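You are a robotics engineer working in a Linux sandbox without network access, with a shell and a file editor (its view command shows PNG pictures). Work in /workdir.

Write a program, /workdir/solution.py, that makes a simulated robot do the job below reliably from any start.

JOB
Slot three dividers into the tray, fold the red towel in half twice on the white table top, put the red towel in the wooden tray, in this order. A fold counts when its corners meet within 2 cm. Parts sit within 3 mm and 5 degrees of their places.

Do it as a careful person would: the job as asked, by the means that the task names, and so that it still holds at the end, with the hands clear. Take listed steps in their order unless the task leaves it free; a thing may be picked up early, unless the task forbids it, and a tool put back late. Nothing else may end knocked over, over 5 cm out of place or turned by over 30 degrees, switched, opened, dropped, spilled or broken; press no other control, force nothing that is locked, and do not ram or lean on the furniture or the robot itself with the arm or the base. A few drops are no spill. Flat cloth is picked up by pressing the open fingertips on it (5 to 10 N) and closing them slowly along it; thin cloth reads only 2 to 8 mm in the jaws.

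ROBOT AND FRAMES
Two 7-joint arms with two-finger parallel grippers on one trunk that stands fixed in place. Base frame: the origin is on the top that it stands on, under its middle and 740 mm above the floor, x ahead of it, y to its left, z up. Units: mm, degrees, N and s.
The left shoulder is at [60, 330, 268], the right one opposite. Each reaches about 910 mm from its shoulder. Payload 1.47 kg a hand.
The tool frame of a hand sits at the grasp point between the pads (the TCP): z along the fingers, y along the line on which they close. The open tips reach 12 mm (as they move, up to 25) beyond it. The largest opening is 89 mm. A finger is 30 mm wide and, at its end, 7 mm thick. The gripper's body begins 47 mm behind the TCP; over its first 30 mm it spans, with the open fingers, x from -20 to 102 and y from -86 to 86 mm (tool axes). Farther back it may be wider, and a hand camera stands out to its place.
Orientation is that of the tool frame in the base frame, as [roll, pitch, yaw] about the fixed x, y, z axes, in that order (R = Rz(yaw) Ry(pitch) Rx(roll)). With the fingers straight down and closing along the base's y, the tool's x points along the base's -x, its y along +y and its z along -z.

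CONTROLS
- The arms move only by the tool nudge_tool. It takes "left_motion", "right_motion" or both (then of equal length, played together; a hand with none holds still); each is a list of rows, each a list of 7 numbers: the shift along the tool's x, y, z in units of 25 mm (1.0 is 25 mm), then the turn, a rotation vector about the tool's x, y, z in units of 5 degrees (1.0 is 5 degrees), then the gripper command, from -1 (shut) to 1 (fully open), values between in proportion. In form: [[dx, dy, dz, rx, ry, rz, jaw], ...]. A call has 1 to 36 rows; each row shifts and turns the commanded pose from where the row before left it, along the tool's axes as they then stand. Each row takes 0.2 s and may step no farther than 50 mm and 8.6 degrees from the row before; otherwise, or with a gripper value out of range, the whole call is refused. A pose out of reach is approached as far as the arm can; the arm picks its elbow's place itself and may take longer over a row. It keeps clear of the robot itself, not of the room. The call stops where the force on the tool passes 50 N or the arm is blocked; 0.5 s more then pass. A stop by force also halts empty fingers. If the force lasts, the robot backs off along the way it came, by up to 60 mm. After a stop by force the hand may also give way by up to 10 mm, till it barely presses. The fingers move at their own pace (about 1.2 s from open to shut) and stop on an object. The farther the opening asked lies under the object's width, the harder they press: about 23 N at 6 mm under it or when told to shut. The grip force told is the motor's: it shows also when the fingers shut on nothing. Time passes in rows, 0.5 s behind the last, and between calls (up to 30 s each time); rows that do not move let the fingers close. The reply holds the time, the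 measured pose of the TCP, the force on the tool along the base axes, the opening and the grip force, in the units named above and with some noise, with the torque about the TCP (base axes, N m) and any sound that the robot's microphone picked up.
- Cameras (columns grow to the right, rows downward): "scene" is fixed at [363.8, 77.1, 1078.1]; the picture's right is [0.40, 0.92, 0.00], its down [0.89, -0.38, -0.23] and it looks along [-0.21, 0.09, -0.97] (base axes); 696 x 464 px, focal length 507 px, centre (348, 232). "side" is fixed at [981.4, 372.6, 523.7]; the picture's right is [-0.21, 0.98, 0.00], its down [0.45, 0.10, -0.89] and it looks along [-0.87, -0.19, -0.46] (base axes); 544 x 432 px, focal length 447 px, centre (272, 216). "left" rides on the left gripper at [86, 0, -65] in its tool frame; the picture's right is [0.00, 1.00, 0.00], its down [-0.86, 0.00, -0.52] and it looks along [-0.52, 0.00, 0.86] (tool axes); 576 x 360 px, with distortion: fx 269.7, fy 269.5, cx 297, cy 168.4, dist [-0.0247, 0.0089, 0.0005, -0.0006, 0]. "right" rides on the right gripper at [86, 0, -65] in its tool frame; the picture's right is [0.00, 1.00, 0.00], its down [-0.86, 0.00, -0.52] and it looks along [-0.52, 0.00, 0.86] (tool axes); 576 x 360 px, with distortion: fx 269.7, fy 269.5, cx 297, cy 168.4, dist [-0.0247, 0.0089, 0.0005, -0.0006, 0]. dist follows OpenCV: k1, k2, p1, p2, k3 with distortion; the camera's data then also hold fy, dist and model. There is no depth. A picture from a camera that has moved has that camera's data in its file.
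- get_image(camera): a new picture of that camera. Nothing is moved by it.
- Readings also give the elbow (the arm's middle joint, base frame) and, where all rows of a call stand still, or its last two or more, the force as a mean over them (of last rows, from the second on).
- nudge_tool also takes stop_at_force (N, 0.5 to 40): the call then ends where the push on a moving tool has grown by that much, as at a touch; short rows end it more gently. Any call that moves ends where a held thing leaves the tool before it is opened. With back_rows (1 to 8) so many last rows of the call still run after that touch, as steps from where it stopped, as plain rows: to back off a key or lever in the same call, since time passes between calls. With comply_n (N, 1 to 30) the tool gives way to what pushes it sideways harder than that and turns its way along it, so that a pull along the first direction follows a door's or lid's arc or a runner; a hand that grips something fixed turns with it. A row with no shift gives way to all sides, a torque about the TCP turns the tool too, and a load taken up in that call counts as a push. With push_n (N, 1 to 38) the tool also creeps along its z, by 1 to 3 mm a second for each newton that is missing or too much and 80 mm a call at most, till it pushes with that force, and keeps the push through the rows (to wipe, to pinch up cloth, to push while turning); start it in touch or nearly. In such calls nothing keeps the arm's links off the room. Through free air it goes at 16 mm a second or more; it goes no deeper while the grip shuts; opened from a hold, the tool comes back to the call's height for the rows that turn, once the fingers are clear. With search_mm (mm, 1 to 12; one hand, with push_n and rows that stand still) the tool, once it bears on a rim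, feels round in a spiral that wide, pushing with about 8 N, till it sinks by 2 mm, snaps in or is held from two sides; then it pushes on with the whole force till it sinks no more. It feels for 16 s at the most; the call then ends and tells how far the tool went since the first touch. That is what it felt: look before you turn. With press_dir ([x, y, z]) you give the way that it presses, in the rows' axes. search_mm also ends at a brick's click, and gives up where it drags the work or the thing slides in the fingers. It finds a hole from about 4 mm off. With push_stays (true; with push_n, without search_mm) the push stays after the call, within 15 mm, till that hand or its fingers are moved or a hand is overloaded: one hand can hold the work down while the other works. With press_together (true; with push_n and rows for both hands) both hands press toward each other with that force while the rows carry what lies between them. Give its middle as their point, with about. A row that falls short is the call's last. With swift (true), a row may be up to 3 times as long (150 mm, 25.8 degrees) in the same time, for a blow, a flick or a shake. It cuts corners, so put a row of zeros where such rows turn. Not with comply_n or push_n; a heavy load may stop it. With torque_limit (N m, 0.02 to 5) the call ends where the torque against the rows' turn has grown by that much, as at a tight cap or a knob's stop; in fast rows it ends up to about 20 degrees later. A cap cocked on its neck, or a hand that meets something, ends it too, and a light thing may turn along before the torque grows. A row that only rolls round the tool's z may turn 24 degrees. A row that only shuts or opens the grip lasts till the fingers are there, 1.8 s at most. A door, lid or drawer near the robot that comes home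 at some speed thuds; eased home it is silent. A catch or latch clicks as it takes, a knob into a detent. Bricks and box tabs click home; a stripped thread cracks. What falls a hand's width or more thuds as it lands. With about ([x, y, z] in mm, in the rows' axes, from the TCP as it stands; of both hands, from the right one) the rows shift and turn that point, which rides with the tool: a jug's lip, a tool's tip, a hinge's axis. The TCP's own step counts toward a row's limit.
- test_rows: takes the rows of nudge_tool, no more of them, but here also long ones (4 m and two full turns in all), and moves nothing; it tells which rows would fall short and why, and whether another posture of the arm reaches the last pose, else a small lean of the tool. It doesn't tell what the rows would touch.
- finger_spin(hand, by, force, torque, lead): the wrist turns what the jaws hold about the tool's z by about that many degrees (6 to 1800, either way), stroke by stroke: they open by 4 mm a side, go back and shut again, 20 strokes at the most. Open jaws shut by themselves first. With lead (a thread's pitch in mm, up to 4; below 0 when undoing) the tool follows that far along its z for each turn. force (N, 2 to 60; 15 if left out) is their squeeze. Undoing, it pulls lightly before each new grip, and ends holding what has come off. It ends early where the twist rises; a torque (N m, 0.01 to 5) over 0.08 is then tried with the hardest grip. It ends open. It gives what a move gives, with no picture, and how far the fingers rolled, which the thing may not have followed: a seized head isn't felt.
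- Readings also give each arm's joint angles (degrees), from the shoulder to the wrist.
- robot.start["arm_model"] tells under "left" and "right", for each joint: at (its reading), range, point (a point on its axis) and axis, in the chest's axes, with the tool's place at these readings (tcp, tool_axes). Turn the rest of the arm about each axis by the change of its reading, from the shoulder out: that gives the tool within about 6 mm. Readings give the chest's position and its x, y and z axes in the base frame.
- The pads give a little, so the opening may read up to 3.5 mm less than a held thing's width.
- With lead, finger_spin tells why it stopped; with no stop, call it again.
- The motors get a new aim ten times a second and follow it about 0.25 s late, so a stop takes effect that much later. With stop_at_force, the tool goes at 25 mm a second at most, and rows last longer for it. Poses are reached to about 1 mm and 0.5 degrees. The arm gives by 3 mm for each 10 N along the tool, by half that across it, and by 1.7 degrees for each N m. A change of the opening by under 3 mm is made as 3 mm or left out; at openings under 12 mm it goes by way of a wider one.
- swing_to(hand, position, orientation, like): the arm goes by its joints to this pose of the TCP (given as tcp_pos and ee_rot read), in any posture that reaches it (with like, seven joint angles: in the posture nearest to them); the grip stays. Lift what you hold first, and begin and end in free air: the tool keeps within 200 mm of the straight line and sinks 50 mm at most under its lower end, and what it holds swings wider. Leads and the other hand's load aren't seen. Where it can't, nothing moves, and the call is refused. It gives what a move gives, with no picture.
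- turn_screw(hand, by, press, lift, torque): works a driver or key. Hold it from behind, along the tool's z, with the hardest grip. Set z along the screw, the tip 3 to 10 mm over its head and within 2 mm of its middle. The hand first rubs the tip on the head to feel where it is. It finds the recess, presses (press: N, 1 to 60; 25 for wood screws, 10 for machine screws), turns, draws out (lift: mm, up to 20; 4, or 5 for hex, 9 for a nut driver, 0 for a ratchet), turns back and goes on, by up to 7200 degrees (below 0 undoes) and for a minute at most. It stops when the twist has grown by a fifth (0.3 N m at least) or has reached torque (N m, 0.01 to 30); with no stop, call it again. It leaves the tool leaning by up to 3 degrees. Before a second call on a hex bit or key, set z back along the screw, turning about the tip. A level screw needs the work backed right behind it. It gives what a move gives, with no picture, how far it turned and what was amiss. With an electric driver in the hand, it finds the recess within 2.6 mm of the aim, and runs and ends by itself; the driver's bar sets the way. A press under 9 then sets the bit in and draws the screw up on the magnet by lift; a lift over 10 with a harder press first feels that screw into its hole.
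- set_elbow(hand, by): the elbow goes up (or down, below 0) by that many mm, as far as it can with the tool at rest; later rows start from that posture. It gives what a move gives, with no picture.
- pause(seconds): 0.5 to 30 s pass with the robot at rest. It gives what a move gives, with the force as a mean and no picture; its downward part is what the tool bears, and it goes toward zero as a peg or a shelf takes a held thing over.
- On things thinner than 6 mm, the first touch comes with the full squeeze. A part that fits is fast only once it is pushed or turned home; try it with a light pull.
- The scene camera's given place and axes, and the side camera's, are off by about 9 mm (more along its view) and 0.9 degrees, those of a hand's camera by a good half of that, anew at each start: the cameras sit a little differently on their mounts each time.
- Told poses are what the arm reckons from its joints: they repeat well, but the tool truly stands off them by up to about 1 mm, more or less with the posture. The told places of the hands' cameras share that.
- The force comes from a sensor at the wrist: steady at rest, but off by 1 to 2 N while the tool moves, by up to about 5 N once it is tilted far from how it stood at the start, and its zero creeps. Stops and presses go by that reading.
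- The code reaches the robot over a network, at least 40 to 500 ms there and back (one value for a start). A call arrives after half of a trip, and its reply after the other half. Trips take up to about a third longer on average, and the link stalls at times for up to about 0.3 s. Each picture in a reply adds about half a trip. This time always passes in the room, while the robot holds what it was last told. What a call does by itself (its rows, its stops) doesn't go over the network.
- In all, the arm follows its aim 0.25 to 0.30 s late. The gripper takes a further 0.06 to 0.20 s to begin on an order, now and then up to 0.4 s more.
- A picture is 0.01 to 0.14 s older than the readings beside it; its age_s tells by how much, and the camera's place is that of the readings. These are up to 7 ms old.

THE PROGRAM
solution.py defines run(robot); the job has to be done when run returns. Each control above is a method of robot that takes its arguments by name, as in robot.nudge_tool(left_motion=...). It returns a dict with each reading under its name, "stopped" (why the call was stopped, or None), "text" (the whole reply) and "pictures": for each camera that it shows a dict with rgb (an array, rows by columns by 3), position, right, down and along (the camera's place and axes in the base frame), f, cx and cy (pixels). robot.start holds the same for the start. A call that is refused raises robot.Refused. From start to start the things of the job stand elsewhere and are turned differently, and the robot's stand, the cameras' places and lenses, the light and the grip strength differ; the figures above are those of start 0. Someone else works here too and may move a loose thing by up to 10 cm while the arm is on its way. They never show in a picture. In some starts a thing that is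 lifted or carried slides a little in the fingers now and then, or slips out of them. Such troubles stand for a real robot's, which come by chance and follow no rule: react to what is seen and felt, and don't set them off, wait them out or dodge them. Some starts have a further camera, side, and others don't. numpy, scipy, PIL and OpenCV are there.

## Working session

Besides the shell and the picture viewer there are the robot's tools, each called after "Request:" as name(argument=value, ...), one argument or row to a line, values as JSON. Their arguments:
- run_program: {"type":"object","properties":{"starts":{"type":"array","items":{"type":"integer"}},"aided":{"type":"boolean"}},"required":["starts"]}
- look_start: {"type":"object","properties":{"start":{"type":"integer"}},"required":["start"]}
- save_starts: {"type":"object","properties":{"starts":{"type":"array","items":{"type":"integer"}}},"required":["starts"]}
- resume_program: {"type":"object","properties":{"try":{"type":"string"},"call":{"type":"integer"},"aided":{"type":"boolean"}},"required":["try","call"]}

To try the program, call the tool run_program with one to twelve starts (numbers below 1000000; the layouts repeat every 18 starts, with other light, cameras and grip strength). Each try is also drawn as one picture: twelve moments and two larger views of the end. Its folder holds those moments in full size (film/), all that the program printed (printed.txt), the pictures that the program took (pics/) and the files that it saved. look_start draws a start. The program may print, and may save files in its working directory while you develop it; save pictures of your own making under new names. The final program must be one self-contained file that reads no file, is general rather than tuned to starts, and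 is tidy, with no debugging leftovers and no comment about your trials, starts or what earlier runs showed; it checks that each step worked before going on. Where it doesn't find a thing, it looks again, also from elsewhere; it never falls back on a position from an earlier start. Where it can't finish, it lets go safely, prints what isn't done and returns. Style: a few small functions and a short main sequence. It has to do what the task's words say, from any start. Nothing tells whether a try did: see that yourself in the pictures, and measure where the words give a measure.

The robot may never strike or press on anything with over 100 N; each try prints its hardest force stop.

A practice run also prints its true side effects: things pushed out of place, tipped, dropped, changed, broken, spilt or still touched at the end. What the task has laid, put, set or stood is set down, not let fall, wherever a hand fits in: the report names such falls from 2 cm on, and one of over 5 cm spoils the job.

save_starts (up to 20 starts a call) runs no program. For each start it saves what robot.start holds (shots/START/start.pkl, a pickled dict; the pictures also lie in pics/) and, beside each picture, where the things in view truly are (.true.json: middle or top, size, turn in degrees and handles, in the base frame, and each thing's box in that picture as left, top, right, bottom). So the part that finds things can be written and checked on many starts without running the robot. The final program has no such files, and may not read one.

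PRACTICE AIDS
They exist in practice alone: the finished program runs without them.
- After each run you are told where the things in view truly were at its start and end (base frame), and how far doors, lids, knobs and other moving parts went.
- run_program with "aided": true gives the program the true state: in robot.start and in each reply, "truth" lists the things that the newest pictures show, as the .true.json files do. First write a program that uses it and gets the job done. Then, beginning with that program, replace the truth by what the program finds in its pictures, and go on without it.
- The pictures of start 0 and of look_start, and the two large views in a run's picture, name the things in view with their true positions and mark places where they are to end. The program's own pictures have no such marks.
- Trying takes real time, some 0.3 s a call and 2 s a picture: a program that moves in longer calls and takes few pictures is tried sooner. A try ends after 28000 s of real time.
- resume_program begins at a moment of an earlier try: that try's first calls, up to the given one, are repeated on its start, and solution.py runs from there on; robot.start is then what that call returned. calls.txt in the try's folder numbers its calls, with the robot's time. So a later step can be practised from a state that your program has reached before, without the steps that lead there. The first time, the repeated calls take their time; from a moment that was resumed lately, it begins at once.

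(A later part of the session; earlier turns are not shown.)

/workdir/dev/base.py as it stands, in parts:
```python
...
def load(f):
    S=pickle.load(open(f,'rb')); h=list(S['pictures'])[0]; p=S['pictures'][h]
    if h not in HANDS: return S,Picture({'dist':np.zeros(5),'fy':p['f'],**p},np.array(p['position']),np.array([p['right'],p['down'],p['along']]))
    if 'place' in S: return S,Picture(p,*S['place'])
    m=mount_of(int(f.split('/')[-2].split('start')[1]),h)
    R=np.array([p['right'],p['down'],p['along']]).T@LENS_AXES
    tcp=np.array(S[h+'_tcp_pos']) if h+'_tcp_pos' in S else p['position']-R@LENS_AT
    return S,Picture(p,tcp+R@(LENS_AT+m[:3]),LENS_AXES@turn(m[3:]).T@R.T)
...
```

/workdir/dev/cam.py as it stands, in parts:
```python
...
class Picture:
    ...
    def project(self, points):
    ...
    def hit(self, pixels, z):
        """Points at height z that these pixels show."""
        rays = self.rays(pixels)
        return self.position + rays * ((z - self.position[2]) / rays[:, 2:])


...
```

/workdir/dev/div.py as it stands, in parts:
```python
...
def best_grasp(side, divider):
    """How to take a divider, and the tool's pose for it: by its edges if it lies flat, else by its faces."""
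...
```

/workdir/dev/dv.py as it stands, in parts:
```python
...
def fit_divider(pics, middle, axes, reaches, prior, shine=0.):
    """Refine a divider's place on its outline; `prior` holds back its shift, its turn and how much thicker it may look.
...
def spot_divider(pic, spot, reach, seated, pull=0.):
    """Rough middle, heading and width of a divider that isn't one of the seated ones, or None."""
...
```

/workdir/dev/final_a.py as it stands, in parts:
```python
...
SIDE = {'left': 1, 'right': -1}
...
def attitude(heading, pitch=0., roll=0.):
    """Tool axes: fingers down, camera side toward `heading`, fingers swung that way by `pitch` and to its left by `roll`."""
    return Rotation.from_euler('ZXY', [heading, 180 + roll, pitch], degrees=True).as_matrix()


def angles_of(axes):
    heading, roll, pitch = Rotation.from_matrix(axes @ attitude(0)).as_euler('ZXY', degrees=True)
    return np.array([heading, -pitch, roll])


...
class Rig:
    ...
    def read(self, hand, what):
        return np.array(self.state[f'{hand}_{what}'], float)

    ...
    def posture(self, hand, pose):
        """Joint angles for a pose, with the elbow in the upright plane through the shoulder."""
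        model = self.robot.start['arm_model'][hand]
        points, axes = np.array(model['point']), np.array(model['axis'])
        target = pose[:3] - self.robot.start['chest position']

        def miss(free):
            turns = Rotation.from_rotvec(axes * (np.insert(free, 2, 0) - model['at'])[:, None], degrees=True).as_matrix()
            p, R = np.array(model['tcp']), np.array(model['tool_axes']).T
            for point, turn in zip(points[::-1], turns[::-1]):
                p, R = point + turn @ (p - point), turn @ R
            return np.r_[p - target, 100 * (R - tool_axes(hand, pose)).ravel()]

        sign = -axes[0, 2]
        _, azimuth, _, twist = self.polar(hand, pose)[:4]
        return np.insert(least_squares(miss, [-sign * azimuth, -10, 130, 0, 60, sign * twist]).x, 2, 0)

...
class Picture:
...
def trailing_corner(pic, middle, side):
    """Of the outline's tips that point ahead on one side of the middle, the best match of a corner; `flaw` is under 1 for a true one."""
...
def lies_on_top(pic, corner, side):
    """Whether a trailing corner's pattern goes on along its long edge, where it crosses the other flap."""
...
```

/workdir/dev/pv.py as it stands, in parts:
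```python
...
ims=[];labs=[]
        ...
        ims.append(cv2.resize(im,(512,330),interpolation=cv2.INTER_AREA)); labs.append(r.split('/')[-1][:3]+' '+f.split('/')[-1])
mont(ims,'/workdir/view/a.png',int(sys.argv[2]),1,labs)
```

Request:
run_program(
  starts=[36,37,38,39,40,41,42,43,44,45,46,47],
)

```text
start 36: the program ran to its end; ended at 698 s after 339 calls; force stops 0; side effects: none; picture: runs/134_start36/film.png
truly, at the start (base frame, mm): tray divider middle [280.0, -180.0, 30.0], turned 178.0 degrees; tray divider middle [281.0, -140.0, 30.0], turned 178.0 degrees; tray divider middle [282.0, -100.0, 30.0], turned 178.0 degrees; red towel middle [234.0, 113.0, 22.0], its own corners [[336.0, 174.0, 1.0], [249.0, 229.0, 1.0], [83.0, 60.0, 1.0], [291.0, 15.0, 1.0]], 28% lying open; white table top top [100.0, 200.0, 0.0], turned 90.0 degrees; wooden tray top [274.0, 550.0, 6.0], turned 90.0 degrees; wooden tray middle [222.0, 550.0, 20.0], turned 90.0 degrees; slotted block middle [281.0, -140.0, 11.0], turned 178.0 degrees
truly, at the end (base frame, mm): tray divider middle [145.0, 549.0, 30.0], turned -90.0 degrees; tray divider middle [110.0, 549.0, 30.0], turned -90.0 degrees; tray divider middle [74.0, 548.0, 30.0], turned -90.0 degrees; red towel middle [290.0, 547.0, 16.0], its own corners [[382.0, 618.0, 21.0], [396.0, 597.0, 7.0], [373.0, 625.0, 7.0], [379.0, 627.0, 8.0]], 23% lying open; white table top top [100.0, 200.0, 0.0], turned 90.0 degrees; wooden tray top [275.0, 549.0, 6.0], turned 90.0 degrees; wooden tray middle [222.0, 549.0, 20.0], turned 90.0 degrees
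126 s: looking over the dividers again (a divider was missed).

start 37: the program ran to its end; ended at 1631 s after 796 calls; force stops 0; side effects: none; picture: runs/134_start37/film.png
truly, at the start (base frame, mm): tray divider middle [252.0, 208.0, 30.0], turned -15.0 degrees; tray divider middle [242.0, 169.0, 30.0], turned -15.0 degrees; tray divider middle [232.0, 130.0, 30.0], turned -15.0 degrees; red towel middle [175.0, -136.0, 20.0], its own corners [[95.0, -208.0, 1.0], [210.0, -229.0, 1.0], [315.0, -55.0, 1.0], [97.0, 13.0, 1.0]], 31% lying open; white table top top [300.0, -200.0, 0.0], turned -90.0 degrees; wooden tray top [126.0, -550.0, 6.0], turned -90.0 degrees; wooden tray middle [178.0, -550.0, 20.0], turned -90.0 degrees; slotted block middle [242.0, 169.0, 11.0], turned -15.0 degrees
truly, at the end (base frame, mm): tray divider middle [255.0, -549.0, 30.0], turned -90.0 degrees; tray divider middle [291.0, -549.0, 30.0], turned -90.0 degrees; tray divider middle [326.0, -548.0, 30.0], turned -89.0 degrees; red towel middle [345.0, -98.0, 21.0], its own corners [[325.0, -258.0, 19.0], [367.0, -71.0, 11.0], [378.0, -52.0, 1.0], [356.0, -118.0, 1.0]], 21% lying open; white table top top [300.0, -200.0, 0.0], turned -90.0 degrees; wooden tray top [125.0, -550.0, 6.0], turned -90.0 degrees; wooden tray middle [178.0, -549.0, 20.0], turned -90.0 degrees
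344 s: beginning again with the towel (the hand did not reach the towel).
1136 s: beginning again with the towel (a short edge was not caught).
Not done: folding the towel and putting it in the tray (the towel slipped or was out of reach).

start 38: the program ran to its end; ended at 1365 s after 770 calls; force stops 0; side effects: none; picture: runs/134_start38/film.png
truly, at the start (base frame, mm): tray divider middle [136.0, 160.0, 30.0], turned 22.0 degrees; tray divider middle [151.0, 123.0, 30.0], turned 22.0 degrees; tray divider middle [167.0, 86.0, 30.0], turned 22.0 degrees; red towel middle [188.0, -98.0, 20.0], its own corners [[94.0, -147.0, 5.0], [196.0, -199.0, 1.0], [335.0, -49.0, 1.0], [130.0, -23.0, 3.0]], 25% lying open; white table top top [300.0, -200.0, 0.0], turned -90.0 degrees; wooden tray top [125.0, -550.0, 6.0], turned -90.0 degrees; slotted block middle [151.0, 123.0, 11.0], turned 22.0 degrees; wooden tray middle [178.0, -550.0, 20.0], turned -90.0 degrees
truly, at the end (base frame, mm): tray divider middle [291.0, -550.0, 30.0], turned -90.0 degrees; tray divider middle [326.0, -550.0, 30.0], turned -90.0 degrees; tray divider middle [255.0, -549.0, 30.0], turned -90.0 degrees; red towel middle [129.0, -546.0, 13.0], its own corners [[221.0, -615.0, 21.0], [230.0, -604.0, 7.0], [221.0, -629.0, 7.0], [223.0, -624.0, 22.0]], 25% lying open; white table top top [300.0, -200.0, 0.0], turned -90.0 degrees; wooden tray top [125.0, -550.0, 6.0], turned -90.0 degrees; wooden tray middle [178.0, -550.0, 20.0], turned -90.0 degrees
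767 s: beginning again with the towel (a short edge was not caught).

start 39: the program ran to its end; ended at 762 s after 377 calls; force stops 0; side effects: none; picture: runs/134_start39/film.png
truly, at the start (base frame, mm): tray divider middle [258.0, -259.0, 30.0], turned 168.0 degrees; tray divider middle [267.0, -220.0, 30.0], turned 168.0 degrees; tray divider middle [275.0, -181.0, 30.0], turned 168.0 degrees; red towel middle [214.0, 59.0, 20.0], its own corners [[311.0, 133.0, 1.0], [210.0, 167.0, 1.0], [68.0, -6.0, 1.0], [228.0, -105.0, 1.0]], 30% lying open; white table top top [100.0, 200.0, 0.0], turned 90.0 degrees; wooden tray top [274.0, 550.0, 6.0], turned 90.0 degrees; wooden tray middle [222.0, 550.0, 20.0], turned 90.0 degrees; slotted block middle [267.0, -220.0, 11.0], turned 168.0 degrees
truly, at the end (base frame, mm): tray divider middle [144.0, 551.0, 30.0], turned -90.0 degrees; tray divider middle [109.0, 550.0, 30.0], turned -90.0 degrees; tray divider middle [73.0, 550.0, 30.0], turned -90.0 degrees; red towel middle [294.0, 548.0, 14.0], its own corners [[384.0, 629.0, 9.0], [392.0, 629.0, 13.0], [396.0, 617.0, 17.0], [384.0, 627.0, 7.0]], 24% lying open; white table top top [100.0, 200.0, 0.0], turned 90.0 degrees; wooden tray top [275.0, 550.0, 6.0], turned 90.0 degrees; wooden tray middle [222.0, 550.0, 20.0], turned 90.0 degrees

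start 40: the program ran to its end; ended at 784 s after 363 calls; force stops 0; side effects: none; picture: runs/134_start40/film.png
truly, at the start (base frame, mm): tray divider middle [161.0, 178.0, 30.0], turned -3.0 degrees; tray divider middle [159.0, 138.0, 30.0], turned -3.0 degrees; tray divider middle [157.0, 98.0, 30.0], turned -3.0 degrees; red towel middle [282.0, -118.0, 19.0], its own corners [[170.0, -180.0, 14.0], [279.0, -217.0, 1.0], [411.0, -76.0, 1.0], [257.0, 4.0, 1.0]], 23% lying open; white table top top [300.0, -200.0, 0.0], turned -90.0 degrees; wooden tray top [125.0, -550.0, 6.0], turned -90.0 degrees; wooden tray middle [178.0, -550.0, 20.0], turned -90.0 degrees; slotted block middle [159.0, 138.0, 11.0], turned -3.0 degrees
truly, at the end (base frame, mm): tray divider middle [255.0, -548.0, 30.0], turned -90.0 degrees; tray divider middle [290.0, -548.0, 30.0], turned -90.0 degrees; tray divider middle [326.0, -547.0, 30.0], turned -90.0 degrees; red towel middle [124.0, -552.0, 13.0], its own corners [[230.0, -626.0, 14.0], [224.0, -603.0, 8.0], [217.0, -629.0, 7.0], [223.0, -627.0, 8.0]], 24% lying open; white table top top [300.0, -200.0, 0.0], turned -90.0 degrees; wooden tray top [125.0, -549.0, 6.0], turned -90.0 degrees; wooden tray middle [177.0, -548.0, 20.0], turned -90.0 degrees

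start 41: the program ran to its end; ended at 580 s after 308 calls; force stops 0; side effects: none; picture: runs/134_start41/film.png
truly, at the start (base frame, mm): tray divider middle [172.0, 185.0, 30.0], turned 5.0 degrees; tray divider middle [175.0, 145.0, 30.0], turned 5.0 degrees; tray divider middle [179.0, 105.0, 30.0], turned 5.0 degrees; red towel middle [281.0, -111.0, 21.0], its own corners [[197.0, -195.0, 1.0], [283.0, -211.0, 1.0], [407.0, -25.0, 1.0], [284.0, 44.0, 1.0]], 25% lying open; white table top top [300.0, -200.0, 0.0], turned -90.0 degrees; wooden tray top [125.0, -550.0, 6.0], turned -90.0 degrees; wooden tray middle [178.0, -550.0, 20.0], turned -90.0 degrees; slotted block middle [175.0, 145.0, 11.0], turned 5.0 degrees
truly, at the end (base frame, mm): tray divider middle [257.0, -550.0, 30.0], turned -90.0 degrees; tray divider middle [292.0, -549.0, 30.0], turned -90.0 degrees; tray divider middle [327.0, -549.0, 30.0], turned -90.0 degrees; red towel middle [123.0, -544.0, 14.0], its own corners [[210.0, -626.0, 7.0], [210.0, -640.0, 15.0], [212.0, -630.0, 15.0], [200.0, -600.0, 8.0]], 24% lying open; white table top top [300.0, -200.0, 0.0], turned -90.0 degrees; wooden tray top [126.0, -550.0, 6.0], turned -90.0 degrees; wooden tray middle [179.0, -550.0, 20.0], turned -90.0 degrees

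start 42: the program ran to its end; ended at 603 s after 325 calls; force stops 0; side effects: none; picture: runs/134_start42/film.png
truly, at the start (base frame, mm): tray divider middle [153.0, 223.0, 30.0], turned 21.0 degrees; tray divider middle [167.0, 185.0, 30.0], turned 21.0 degrees; tray divider middle [182.0, 148.0, 30.0], turned 21.0 degrees; red towel middle [271.0, -126.0, 20.0], its own corners [[185.0, -196.0, 1.0], [287.0, -238.0, 3.0], [398.0, -54.0, 1.0], [226.0, -36.0, 1.0]], 22% lying open; white table top top [300.0, -200.0, 0.0], turned -90.0 degrees; wooden tray top [126.0, -550.0, 6.0], turned -90.0 degrees; wooden tray middle [178.0, -550.0, 20.0], turned -90.0 degrees
truly, at the end (base frame, mm): tray divider middle [291.0, -550.0, 30.0], turned -90.0 degrees; tray divider middle [327.0, -550.0, 30.0], turned -90.0 degrees; tray divider middle [205.0, 115.0, 14.0], turned 21.0 degrees; red towel middle [271.0, -126.0, 20.0], its own corners [[185.0, -196.0, 1.0], [287.0, -238.0, 3.0], [398.0, -54.0, 1.0], [226.0, -36.0, 1.0]], 22% lying open; white table top top [300.0, -200.0, 0.0], turned -90.0 degrees; wooden tray top [126.0, -550.0, 6.0], turned -90.0 degrees; wooden tray middle [178.0, -550.0, 20.0], turned -90.0 degrees
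36 s: looking over the dividers again (a divider was missed).
80 s: looking over the dividers again (a divider was missed).
161 s: looking over the dividers again (a divider was missed).
246 s: looking over the dividers again (a divider was missed).
289 s: looking over the dividers again (a divider was missed).
331 s: looking over the dividers again (a divider was missed).
375 s: looking over the dividers again (a divider was missed).
420 s: looking over the dividers again (a divider was missed).
463 s: looking over the dividers again (a divider was missed).
505 s: looking over the dividers again (a divider was missed).
549 s: looking over the dividers again (a divider was missed).
594 s: looking over the dividers again (a divider was missed).
Not done: slotting the dividers, folding the towel and putting it in the tray (the dividers are not all in their slots).

start 43: the program ran to its end; ended at 690 s after 342 calls; force stops 0; side effects: none; picture: runs/134_start43/film.png
truly, at the start (base frame, mm): tray divider middle [302.0, 274.0, 30.0], turned -35.0 degrees; tray divider middle [279.0, 242.0, 30.0], turned -35.0 degrees; tray divider middle [256.0, 209.0, 30.0], turned -35.0 degrees; red towel middle [226.0, -143.0, 21.0], its own corners [[142.0, -225.0, 3.0], [247.0, -241.0, 1.0], [345.0, -54.0, 1.0], [189.0, 11.0, 1.0]], 26% lying open; white table top top [300.0, -200.0, 0.0], turned -90.0 degrees; wooden tray top [125.0, -550.0, 6.0], turned -90.0 degrees; wooden tray middle [178.0, -550.0, 20.0], turned -90.0 degrees; slotted block middle [279.0, 242.0, 11.0], turned -35.0 degrees
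truly, at the end (base frame, mm): tray divider middle [256.0, -549.0, 30.0], turned 90.0 degrees; tray divider middle [290.0, -549.0, 30.0], turned 90.0 degrees; tray divider middle [326.0, -550.0, 30.0], turned -90.0 degrees; red towel middle [98.0, -544.0, 17.0], its own corners [[182.0, -613.0, 8.0], [186.0, -613.0, 8.0], [185.0, -605.0, 17.0], [188.0, -604.0, 7.0]], 19% lying open; white table top top [300.0, -200.0, 0.0], turned -90.0 degrees; wooden tray top [125.0, -549.0, 6.0], turned -90.0 degrees; wooden tray middle [177.0, -549.0, 20.0], turned -90.0 degrees

start 44: the program ran to its end; ended at 1609 s after 832 calls; force stops 0; side effects: none; picture: runs/134_start44/film.png
truly, at the start (base frame, mm): tray divider middle [262.0, -159.0, 30.0], turned 145.0 degrees; tray divider middle [284.0, -126.0, 30.0], turned 145.0 degrees; tray divider middle [307.0, -93.0, 30.0], turned 145.0 degrees; red towel middle [210.0, 162.0, 20.0], its own corners [[270.0, 258.0, 1.0], [165.0, 260.0, 3.0], [83.0, 53.0, 1.0], [297.0, 104.0, 1.0]], 28% lying open; white table top top [100.0, 200.0, 0.0], turned 90.0 degrees; wooden tray top [274.0, 550.0, 6.0], turned 90.0 degrees; wooden tray middle [222.0, 550.0, 20.0], turned 90.0 degrees; slotted block middle [284.0, -126.0, 11.0], turned 145.0 degrees
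truly, at the end (base frame, mm): tray divider middle [145.0, 550.0, 30.0], turned -90.0 degrees; tray divider middle [109.0, 551.0, 30.0], turned -90.0 degrees; tray divider middle [73.0, 551.0, 30.0], turned -90.0 degrees; red towel middle [269.0, 549.0, 15.0], its own corners [[355.0, 634.0, 9.0], [357.0, 632.0, 9.0], [328.0, 630.0, 16.0], [374.0, 618.0, 7.0]], 24% lying open; white table top top [100.0, 200.0, 0.0], turned 90.0 degrees; wooden tray top [274.0, 550.0, 6.0], turned 90.0 degrees; wooden tray middle [222.0, 551.0, 20.0], turned 90.0 degrees
761 s: beginning again with the towel (its corners did not meet).
Not done: folding the towel and putting it in the tray (its corners did not meet in the tray).

start 45: the program ran to its end; ended at 2159 s after 1197 calls; force stops 0; side effects: none; picture: runs/134_start45/film.png
truly, at the start (base frame, mm): tray divider middle [294.0, -147.0, 30.0], turned 160.0 degrees; tray divider middle [308.0, -110.0, 30.0], turned 160.0 degrees; tray divider middle [322.0, -72.0, 30.0], turned 160.0 degrees; red towel middle [235.0, 147.0, 19.0], its own corners [[316.0, 214.0, 1.0], [206.0, 245.0, 1.0], [103.0, 63.0, 1.0], [262.0, 0.0, 1.0]], 27% lying open; white table top top [100.0, 200.0, 0.0], turned 90.0 degrees; wooden tray top [274.0, 550.0, 6.0], turned 90.0 degrees; wooden tray middle [222.0, 550.0, 20.0], turned 90.0 degrees; slotted block middle [308.0, -110.0, 11.0], turned 160.0 degrees
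truly, at the end (base frame, mm): tray divider middle [145.0, 550.0, 30.0], turned -90.0 degrees; tray divider middle [110.0, 550.0, 30.0], turned -90.0 degrees; tray divider middle [76.0, 549.0, 30.0], turned -90.0 degrees; red towel middle [213.0, 119.0, 11.0], its own corners [[184.0, 369.0, 3.0], [353.0, 208.0, 1.0], [232.0, -86.0, 32.0], [194.0, 119.0, 7.0]], 33% lying open; white table top top [100.0, 200.0, 0.0], turned 90.0 degrees; wooden tray top [276.0, 550.0, 6.0], turned 90.0 degrees; wooden tray middle [223.0, 550.0, 20.0], turned 90.0 degrees
584 s: beginning again with the towel (the towel slipped or was out of reach).
1387 s: beginning again with the towel (the folds came undone).
Not done: folding the towel and putting it in the tray (a short edge was not caught).

start 46: the program ran to its end; ended at 2341 s after 1126 calls; force stops 1, the hardest at 51 N; side effects: none; picture: runs/134_start46/film.png
truly, at the start (base frame, mm): tray divider middle [296.0, -152.0, 30.0], turned 173.0 degrees; tray divider middle [301.0, -112.0, 30.0], turned 173.0 degrees; tray divider middle [306.0, -72.0, 30.0], turned 173.0 degrees; red towel middle [234.0, 74.0, 20.0], its own corners [[328.0, 141.0, 1.0], [240.0, 188.0, 23.0], [83.0, 20.0, 1.0], [293.0, -11.0, 3.0]], 26% lying open; white table top top [100.0, 200.0, 0.0], turned 90.0 degrees; wooden tray top [274.0, 550.0, 6.0], turned 90.0 degrees; slotted block middle [301.0, -112.0, 11.0], turned 173.0 degrees; wooden tray middle [222.0, 550.0, 20.0], turned 90.0 degrees
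truly, at the end (base frame, mm): tray divider middle [144.0, 550.0, 30.0], turned -90.0 degrees; tray divider middle [108.0, 550.0, 30.0], turned -90.0 degrees; tray divider middle [73.0, 550.0, 30.0], turned -90.0 degrees; red towel middle [324.0, 61.0, 11.0], its own corners [[283.0, 12.0, 1.0], [456.0, 128.0, 0.0], [430.0, 174.0, 1.0], [380.0, -42.0, 15.0]], 29% lying open; white table top top [100.0, 200.0, 0.0], turned 90.0 degrees; wooden tray top [274.0, 550.0, 6.0], turned 90.0 degrees; wooden tray middle [221.0, 550.0, 20.0], turned 90.0 degrees
736 s: beginning again with the towel (its corners did not meet in the tray).
1557 s: beginning again with the towel (the towel slipped or was out of reach).
Not done: folding the towel and putting it in the tray (the lower layer was left behind).

start 47: the program ran to its end; ended at 2142 s after 1075 calls; force stops 0; side effects: none; picture: runs/134_start47/film.png
truly, at the start (base frame, mm): tray divider middle [240.0, 224.0, 30.0], turned -19.0 degrees; tray divider middle [226.0, 186.0, 30.0], turned -19.0 degrees; tray divider middle [213.0, 148.0, 30.0], turned -19.0 degrees; red towel middle [187.0, -97.0, 21.0], its own corners [[101.0, -170.0, 5.0], [229.0, -180.0, 1.0], [333.0, -39.0, 1.0], [150.0, 48.0, 1.0]], 26% lying open; white table top top [300.0, -200.0, 0.0], turned -90.0 degrees; wooden tray top [125.0, -550.0, 6.0], turned -90.0 degrees; wooden tray middle [178.0, -550.0, 20.0], turned -90.0 degrees; slotted block middle [226.0, 186.0, 11.0], turned -19.0 degrees
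truly, at the end (base frame, mm): tray divider middle [256.0, -550.0, 30.0], turned -90.0 degrees; tray divider middle [290.0, -549.0, 30.0], turned 90.0 degrees; tray divider middle [325.0, -549.0, 30.0], turned 90.0 degrees; red towel middle [127.0, -548.0, 13.0], its own corners [[220.0, -620.0, 18.0], [216.0, -626.0, 7.0], [214.0, -631.0, 10.0], [215.0, -631.0, 17.0]], 24% lying open; white table top top [300.0, -200.0, 0.0], turned -90.0 degrees; wooden tray top [125.0, -550.0, 6.0], turned -90.0 degrees; wooden tray middle [178.0, -550.0, 20.0], turned -90.0 degrees
634 s: beginning again with the towel (its corners did not meet in the tray).
1520 s: beginning again with the towel (a short edge was not caught).
```

```bash
cd /workdir; for d in runs/134_start*; do echo "== $d $(tail -1 $d/calls.txt)"; cat $d/printed.txt | cut -c1-160; done
```

```text
== runs/134_start36 339 697.9 s swing_to
126 s: looking over the dividers again (a divider was missed).
== runs/134_start37 795 1630.5 s swing_to
344 s: beginning again with the towel (the hand did not reach the towel).
1136 s: beginning again with the towel (a short edge was not caught).
Not done: folding the towel and putting it in the tray (the towel slipped or was out of reach).
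== runs/134_start38 769 1365.1 s swing_to
767 s: beginning again with the towel (a short edge was not caught).
== runs/134_start39 376 761.5 s swing_to
== runs/134_start40 363 784.0 s swing_to
== runs/134_start41 308 580.1 s swing_to
== runs/134_start42 324 603.1 s swing_to
36 s: looking over the dividers again (a divider was missed).
80 s: looking over the dividers again (a divider was missed).
161 s: looking over the dividers again (a divider was missed).
246 s: looking over the dividers again (a divider was missed).
289 s: looking over the dividers again (a divider was missed).
331 s: looking over the dividers again (a divider was missed).
375 s: looking over the dividers again (a divider was missed).
420 s: looking over the dividers again (a divider was missed).
463 s: looking over the dividers again (a divider was missed).
505 s: looking over the dividers again (a divider was missed).
549 s: looking over the dividers again (a divider was missed).
594 s: looking over the dividers again (a divider was missed).
Not done: slotting the dividers, folding the towel and putting it in the tray (the dividers are not all in their slots).
== runs/134_start43 341 690.0 s swing_to
== runs/134_start44 832 1608.4 s swing_to
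761 s: beginning again with the towel (its corners did not meet).
Not done: folding the towel and putting it in the tray (its corners did not meet in the tray).
== runs/134_start45 1197 2159.2 s swing_to
584 s: beginning again with the towel (the towel slipped or was out of reach).
1387 s: beginning again with the towel (the folds came undone).
Not done: folding the towel and putting it in the tray (a short edge was not caught).
== runs/134_start46 1125 2341.1 s swing_to
736 s: beginning again with the towel (its corners did not meet in the tray).
1557 s: beginning again with the towel (the towel slipped or was out of reach).
Not done: folding the towel and putting it in the tray (the lower layer was left behind).
== runs/134_start47 1073 2141.7 s swing_to
634 s: beginning again with the towel (its corners did not meet in the tray).
1520 s: beginning again with the towel (a short edge was not caught).
```

```bash
cd /workdir; ls runs/134_start37/pics | head -5; ls runs/134_start37/pics | wc -l; cat runs/134_start37/pics/$(ls runs/134_start37/pics | grep json | sed -n 30p); cat dev/pv.py | head -20
cat > dev/off.py <<'E'
import sys,json,glob,numpy as np,cv2
exec(open('/workdir/dev/final_a.py').read())
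np.set_printoptions(precision=0,suppress=True)
def pics(run):
    for f in sorted(glob.glob(f'/workdir/runs/{run}/pics/*.png')):
        if 'scene' in f or 'side' in f: continue
        d=json.load(open(f[:-3]+'json')); d=dict(d); 
        yield f,d
def mk(f,d):
    d['rgb']=cv2.imread(f)[:,:,::-1].copy()
    return Picture(d,np.array(d['position']),np.array([d['right'],d['down'],d['along']]))
def mont(ims,labs,cols,out='/workdir/view/a.png'):
    h,w=ims[0].shape[:2]; M=np.zeros((-(-len(ims)//cols)*h,cols*w,3),np.uint8)
    for i,(im,l) in enumerate(zip(ims,labs)):
        im=im.copy(); cv2.putText(im,l,(3,13),0,.45,(255,0,0),1); M[i//cols*h:i//cols*h+h,i%cols*w:i%cols*w+w]=im
    cv2.imwrite(out,M)
E
```

```text
000_left.json
000_left.png
000_right.json
000_right.png
000_scene.json
256
{"position": [464.4, 151.0, 240.3], "right": [0.8205, -0.5716, -0.003], "down": [0.0138, 0.0147, 0.9998], "along": [-0.5715, -0.8204, 0.02], "f": 269.7, "cx": 297.0, "cy": 168.4, "fy": 269.5, "dist": [-0.0247, 0.0089, 0.0005, -0.0006, 0], "model": "radial", "age_s": 0.113}# pv.py 'runs' cols 'substr' n : last n pictures of each run
import sys,glob,cv2,numpy as np
exec(open('/workdir/dev/base.py').read())
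ims=[];labs=[]
for r in sorted(sum([glob.glob(f'/workdir/runs/{p}*') for p in sys.argv[1].split(',')],[])):
    fs=[f for f in sorted(glob.glob(r+'/pics/*.png')) if any(k in f.split('/')[-1] for k in sys.argv[3].split(','))][-int(sys.argv[4]):]
    for f in fs:
        im=cv2.imread(f)
        if 'side' in f: im=im[110:400,90:]
        ims.append(cv2.resize(im,(512,330),interpolation=cv2.INTER_AREA)); labs.append(r.split('/')[-1][:3]+' '+f.split('/')[-1])
mont(ims,'/workdir/view/a.png',int(sys.argv[2]),1,labs)
```

```bash
cd /workdir; cat > dev/off1.py <<'E'
exec(open('/workdir/dev/off.py').read())
from multiprocessing import Pool
def one(s):
    side=1 if s%18 in (0,3,8,9,10,13,17) else -1
    out=[]; n=0; prev=None
    for f,d in pics(f'134_start{s}'):
        p=np.array(d['position']); hand='left' if 'left' in f else 'right'; name=f.split('/')[-1][:-4]
        if d['along'][2]>-.3: n+=1; continue
        if n: out.append(f'air x{n}'); n=0
        if abs(p[2]-240)<14 and abs(p[0]-400)<25:
            pic=mk(f,d); mid=140*side
            end=1 if p[1]>mid else -1
            cross=end!=SIDE[hand]
            if cross: mid=150*side-45*end
            try: c=trailing_corner(pic,mid,end)
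            except Setback as e: out.append(f'{name} {e}'); continue
            top=c.point is not None and lies_on_top(pic,c,end)
            out.append(f"{name[:5]}{'X' if cross else ''} n{c.name} f{c.flaw:.1f}{' top' if top else ''}")
        elif abs(p[2]-450)<14: out.append(f'[{name[:3]} hi {p[0]:.0f}]')
        elif abs(p[2]-360)<9: out.append(f'[{name[:3]} RECT]')
        elif abs(p[2]-340)<9: out.append(f'[{name[:3]} PACKET]')
    return f'== {s}: '+'; '.join(out)
with Pool(8) as P:
    for r in P.map(one,[36,37,38,39,40,41,43,44,45,46,47]): print(r)
E
nproc; time python dev/off1.py
```

```text
2
== 36: [000 PACKET]; [019 hi 391]; [048 hi 391]; [077 hi 391]; [095 hi 390]; [123 hi 400]; air x14; 211_l n1 f0.6 top; 213_l n1 f0.6 top; 237_rX n0 f0.8 top; [261 hi 460]; [291 RECT]; [319 PACKET]; [343 PACKET]; [374 PACKET]; [384 PACKET]
== 37: [021 hi 391]; [049 hi 392]; [077 hi 391]; [105 hi 401]; air x10; 173_r n3 f0.9 top; 175_r n3 f0.9 top; 200_lX n2 f0.7; [217 hi 401]; air x21; 331_r n3 f1.0 top; 333_r n3 f1.0 top; 344_r n0 finf; air x4; 384_r n0 finf; air x4; 424_r n3 f1.1; air x4; 464_r n0 finf; air x4; 503_r n0 finf; air x4; 543_r n3 f1.1; air x4; 582_r n0 finf; air x7; 630_r n0 finf; [640 hi 401]; air x17; 729_r n2 f1.4; 734_l n0 f0.5 top; 744_r n2 f1.1; 770_l n1 f0.5 top; 775_l n1 f0.5 top; 786_r n3 f1.1; 796_r n3 f1.1; 816_l n0 f0.6; 821_r n2 f1.1; 832_l n0 finf; [843 hi 402]
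== 38: [021 hi 392]; [048 hi 392]; [075 hi 390]; [104 hi 401]; air x8; 175_r n3 f0.8; 181_l n1 f2.3; [190 hi 401]; air x7; 246_r n2 f0.6; 251_l n1 f2.1; [260 hi 401]; air x7; 314_r n0 finf; air x4; 355_r n3 f2.0; air x4; 395_r n3 f2.0; air x4; 435_r n0 f2.2; air x4; 474_r n0 f2.2; air x4; 514_r n3 f2.0; [525 hi 401]; air x7; 576_r n3 f1.7; air x7; 623_r n0 f0.6 top; 628_r n0 f0.6 top; 639_l n2 f0.7 top; 664_r n1 f0.8 top; 666_r n1 f0.8 top; 685_lX n0 f0.7 top; [709 hi 462]; [738 RECT]; [765 PACKET]; [789 PACKET]; [819 PACKET]; [829 PACKET]
== 39: [000 RECT]; [019 hi 390]; [048 hi 390]; [077 hi 391]; [108 hi 400]; air x11; 188_l n1 f1.1; 194_r n3 f0.6 top; 205_l n1 f0.5; 227_r n2 f0.6 top; 229_r n2 f0.6 top; 259_lX n3 f0.8 top; [283 hi 460]; [314 RECT]; [342 PACKET]; [366 PACKET]; [385 PACKET]; [399 PACKET]; [424 PACKET]
== 40: [000 RECT]; [022 hi 391]; [050 hi 391]; [082 hi 390]; [110 hi 402]; air x14; 199_r n2 f1.3; 205_l n1 f0.6; 216_r n3 f1.1; 237_l n0 f0.6 top; 239_l n0 f0.6 top; 249_l n0 f1.1 top; 275_rX n1 f0.9 top; [297 hi 462]; [327 RECT]; [354 PACKET]; [379 PACKET]; [409 PACKET]
== 41: [021 hi 390]; [049 hi 391]; [076 hi 391]; [105 hi 401]; air x10; 171_r n3 f1.3 top; 173_r n3 f1.3 top; 202_lX n2 f0.8 top; [225 hi 460]; [257 RECT]; [285 PACKET]; [310 PACKET]; [321 PACKET]; [351 PACKET]
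== 43: [000 RECT]; [000 PACKET]; [020 hi 392]; [053 hi 392]; [080 hi 392]; [108 hi 401]; air x14; 197_r n3 f0.7 top; 199_r n3 f0.7 top; 225_lX n2 f0.9 top; [252 hi 461]; [282 RECT]; [310 PACKET]; [335 PACKET]; [345 PACKET]; [376 PACKET]; [386 PACKET]
== 44: [017 hi 391]; [046 hi 391]; [075 hi 390]; [103 hi 400]; air x14; 192_l n1 f0.7; 197_r n3 f1.9; [206 hi 400]; air x11; 283_l n1 f0.9; 288_r n3 f0.7 top; 299_l n1 f0.7 top; 318_r n2 f0.6 top; 321_r n2 f0.7 top; 346_lX n3 f0.7 top; [369 hi 460]; [399 RECT]; [426 PACKET]; [450 PACKET]; [453 hi 401]; air x10; 514_l n3 f0.9; 520_r n1 f0.7; 530_l n0 finf; air x14; 606_l n2 f0.7; 611_r n0 f0.6 top; 620_r n0 f1.0 top; 631_l n2 f0.7; 649_r n1 f0.6; 655_l n3 f1.6; [662 hi 401]; air x8; 726_l n3 f0.5 top; 728_l n3 f0.5 top; 749_rX n2 f0.9; [772 hi 460]; [803 RECT]; [830 PACKET]; [853 PACKET]; [883 PACKET]; [893 PACKET]
== 45: [000 RECT]; [000 RECT]; [018 hi 390]; [046 hi 389]; [075 hi 392]; 1021_ n0 f2.2; air x4; [103 hi 400]; 1060_ n1 f1.0; 1065_ n0 finf; [107 hi 400]; air x11; 1144_ n1 f0.9; 1149_ n0 f1.1; 1159_ n1 f0.9; 1177_ n2 f0.8 top; 1179_ n2 f0.8 top; 1205_X n0 f1.2 top; air x10; 1258_ n1 f1.1; 1263_ n0 finf; air x5; 174_l n1 f0.6; 180_r n3 f0.5 top; 191_l n1 f0.7 top; 213_r n2 f0.9; 218_l n0 f1.1; 230_r n0 finf; [242 hi 401]; air x7; 296_l n3 f0.9; 302_r n1 f0.7 top; 313_l n3 f1.2; 335_r n0 f0.7 top; 337_r n0 f0.7 top; 366_lX n1 f0.9 top; [386 hi 400]; air x14; 468_l n0 f0.5; 473_r n2 f0.6 top; 484_l n0 f0.7 top; 508_r n3 f0.6; 513_l n1 f1.5; [520 hi 401]; [534 hi 400]; air x11; 606_l n1 f1.2; 611_r n3 f0.7 top; 622_l n1 f0.7; 641_r n2 f0.9 top; 643_r n2 f0.9 top; 667_lX n3 f0.8 top; [689 hi 460]; [719 RECT]; [746 PACKET]; [770 PACKET]; [788 PACKET]; [801 PACKET]; [815 PACKET]; [818 hi 401]; air x7; 870_l n3 f1.5; air x7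; 916_l n3 f0.8; 921_r n1 f0.7 top; 931_l n3 f0.7 top; 951_r n0 f0.8; 956_l n2 f1.0; 966_r n0 finf; [977 hi 400]
== 46: [000 RECT]; [019 hi 391]; [048 hi 392]; [077 hi 392]; 1004_ n0 f0.6; 1009_ n0 finf; [101 hi 401]; air x4; [105 hi 401]; 1060_ n0 finf; air x4; 1099_ n1 f1.2; 1101_ n1 f1.2; 1122_X n0 f0.6 top; [114 hi 460]; [117 RECT]; air x11; 185_l n1 f1.2; 191_r n3 f0.7 top; 203_l n1 f1.1; 223_r n2 f0.6 top; 225_r n2 f0.6 top; 253_lX n3 f1.1 top; [278 hi 460]; [309 RECT]; [337 PACKET]; [361 PACKET]; [371 PACKET]; [402 PACKET]; [406 hi 401]; [410 hi 333]; air x24; 529_l n0 finf; air x4; 569_l n2 f2.4; air x4; 608_l n3 f1.1; 613_r n1 f0.7 top; 623_l n3 f1.0; 647_r n0 f0.5; 652_l n3 f1.5; [659 hi 400]; air x4; 702_l n3 f1.2; 707_r n1 f0.8; 717_l n3 f1.1; 739_r n0 f0.6 top; 741_r n0 f0.6 top; 766_lX n1 f1.1 top; [787 hi 460]; [822 hi 401]; air x7; 874_l n0 f1.6; air x7; 921_l n0 f1.4; air x7; 968_l n3 f1.2; 973_r n1 f0.7 top; 984_l n3 f1.2
== 47: [021 hi 392]; [049 hi 389]; [077 hi 391]; [102 hi 461]; [105 RECT]; [107 PACKET]; [107 hi 400]; [110 PACKET]; [113 PACKET]; [114 PACKET]; air x8; 178_r n3 f0.8 top; 180_r n3 f0.8 top; 203_lX n2 f0.7 top; [228 hi 461]; [258 RECT]; [286 PACKET]; [311 PACKET]; [321 PACKET]; [352 PACKET]; [356 hi 400]; [360 hi 333]; air x4; 406_r n3 f1.3; 411_l n1 f0.6; 421_r n0 finf; air x14; 498_r n1 f0.9; 503_l n0 finf; [511 hi 400]; air x11; 584_r n3 f1.1; 589_l n1 f2.3; [597 hi 399]; air x7; 647_r n2 f1.9; air x4; 687_r n2 f0.8; 692_l n0 f0.5; 702_r n2 f0.7 top; 723_l n1 f0.7; 728_r n3 f2.3; [735 hi 401]; air x8; 799_r n3 f1.5; air x4; 836_r n3 f2.1; [847 hi 400]; air x7; 898_r n0 f2.1; air x4; 937_r n0 f0.6 top; 942_r n0 f0.6 top; 952_l n2 f0.7; 974_r n1 f0.7 top; 976_r n1 f0.7 top; 996_lX n0 f0.7 top
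real	0m23.732s
user	0m37.775s
sys	0m4.898s
```

```bash
cd /workdir; cat > dev/off2.py <<'E'
exec(open('/workdir/dev/off.py').read())
L=[(f,d) for f,d in pics('134_start42')]
sel=L[5:12]+L[-5:]
mont([cv2.resize(cv2.imread(f),(461,288)) for f,d in sel],[f.split('/')[-1][:-4]+' '+str(np.array(d['position'])) for f,d in sel],3)
E
python dev/off2.py
```

```text
(no output)
```

View /workdir/view/a.png

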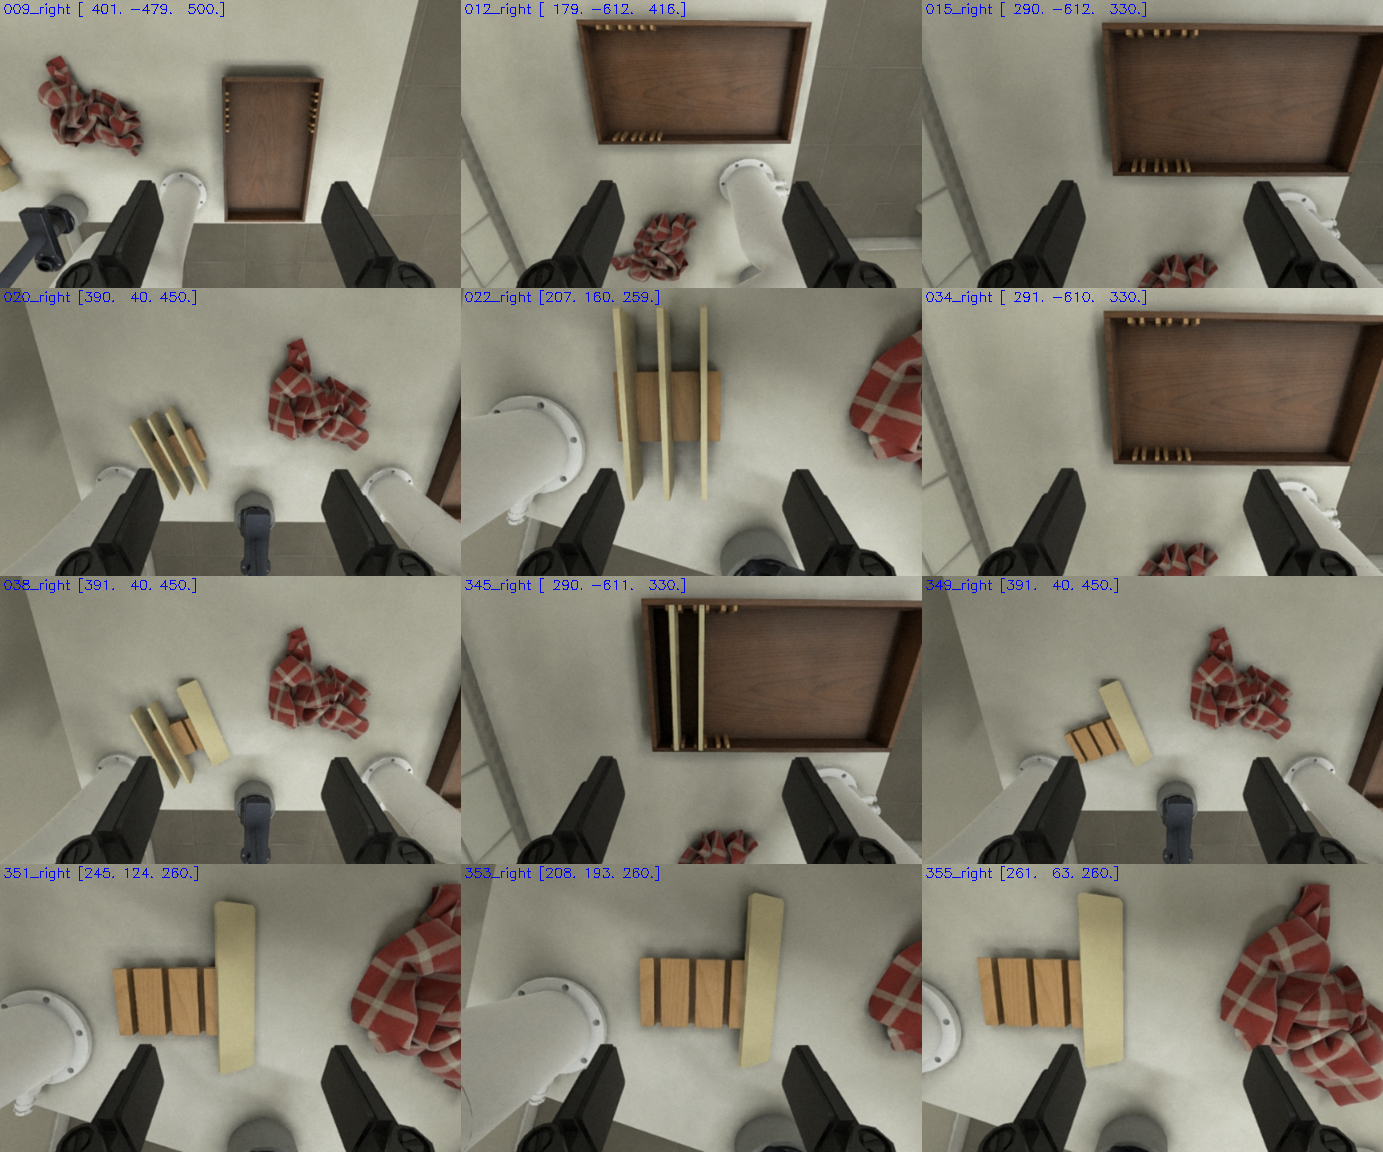

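```bash
cd /workdir; cat > dev/off2.py <<'E'
exec(open('/workdir/dev/off.py').read())
sel=[]
for s,ns in ((37,'333 344 384 424 464 543 729 832'),(38,'175 181 251 314 355 435 514 576'),(47,'421 503 589 647 799 836 898 728'),(46,'529 569 652 874 921 1009 1060 1099')):
    for n in ns.split():
        f=[f for f in glob.glob(f'/workdir/runs/134_start{s}/pics/{n}_*.png') if 'scene' not in f][0]; sel.append((f,f'{s} '+f.split('/')[-1][:-4]))
mont([cv2.resize(cv2.imread(f),(384,240),interpolation=cv2.INTER_AREA) for f,l in sel],[l for f,l in sel],4)
P={f.split('/')[-1][:3]:mk(f,d) for f,d in list(pics('134_start42'))[-3:]}
ps=list(P.values()); pic=ps[0]
spot,heading,width=spot_divider(pic,np.array([205,115.]),260,[],.004); print(spot,heading,width)
fits = [fit_divider(ps, pic.hit(pic.project(np.r_[spot, 30]), z)[0], attitude(heading, 0, roll), (22, 12, 6, 3, 2), [.02] * 6 + [9]) for z in (5, 30, 55) for roll in (-45, 0, 45, 90)]
for f in sorted(fits,key=lambda f:-f.share)[:4]: print(f.middle,angles_of(f.axes),round(f.share,2),best_grasp(-1,f))
E
python dev/off2.py; tail -32 runs/134_start42/calls.txt | tr '\n' ';'
```

```text
[206. 113.] 20 44
[204. 112.   8.] [ 20.  -0. -60.] 0.63 (Hold(hand='left', offset=30, pitch=0, by_edges=np.True_), array([236., 113.,  25.,  20.,  -0.,  30.]))
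[204. 112.   8.] [ 20.  -0. -60.] 0.63 (Hold(hand='left', offset=30, pitch=0, by_edges=np.True_), array([236., 113.,  25.,  20.,  -0.,  30.]))
[204. 112.   8.] [-159. -180.   60.] 0.63 (Hold(hand='left', offset=30, pitch=0, by_edges=np.True_), array([236., 113.,  25.,  20.,  -0.,  30.]))
[204. 112.   8.] [-160. -180.   60.] 0.63 (Hold(hand='left', offset=30, pitch=0, by_edges=np.True_), array([236., 113.,  25.,  20.,  -0.,  30.]))
293 542.6 s nudge_tool;294 544.6 s nudge_tool;295 546.5 s nudge_tool;296 549.0 s nudge_tool;297 551.0 s swing_to;298 553.9 s swing_to;299 556.5 s swing_to;300 556.7 s get_image;301 560.1 s swing_to;302 562.7 s swing_to;303 562.9 s get_image;304 565.1 s swing_to;305 565.3 s get_image;306 566.7 s swing_to;307 566.9 s get_image;308 568.6 s swing_to;309 568.8 s get_image;310 573.9 s swing_to;311 576.8 s swing_to;312 579.4 s swing_to;313 581.8 s swing_to;314 583.3 s nudge_tool;315 585.7 s nudge_tool;316 586.6 s nudge_tool;317 588.6 s nudge_tool;318 590.5 s nudge_tool;319 593.8 s nudge_tool;320 594.8 s nudge_tool;321 596.5 s swing_to;322 598.8 s swing_to;323 600.5 s nudge_tool;324 603.1 s swing_to;
```

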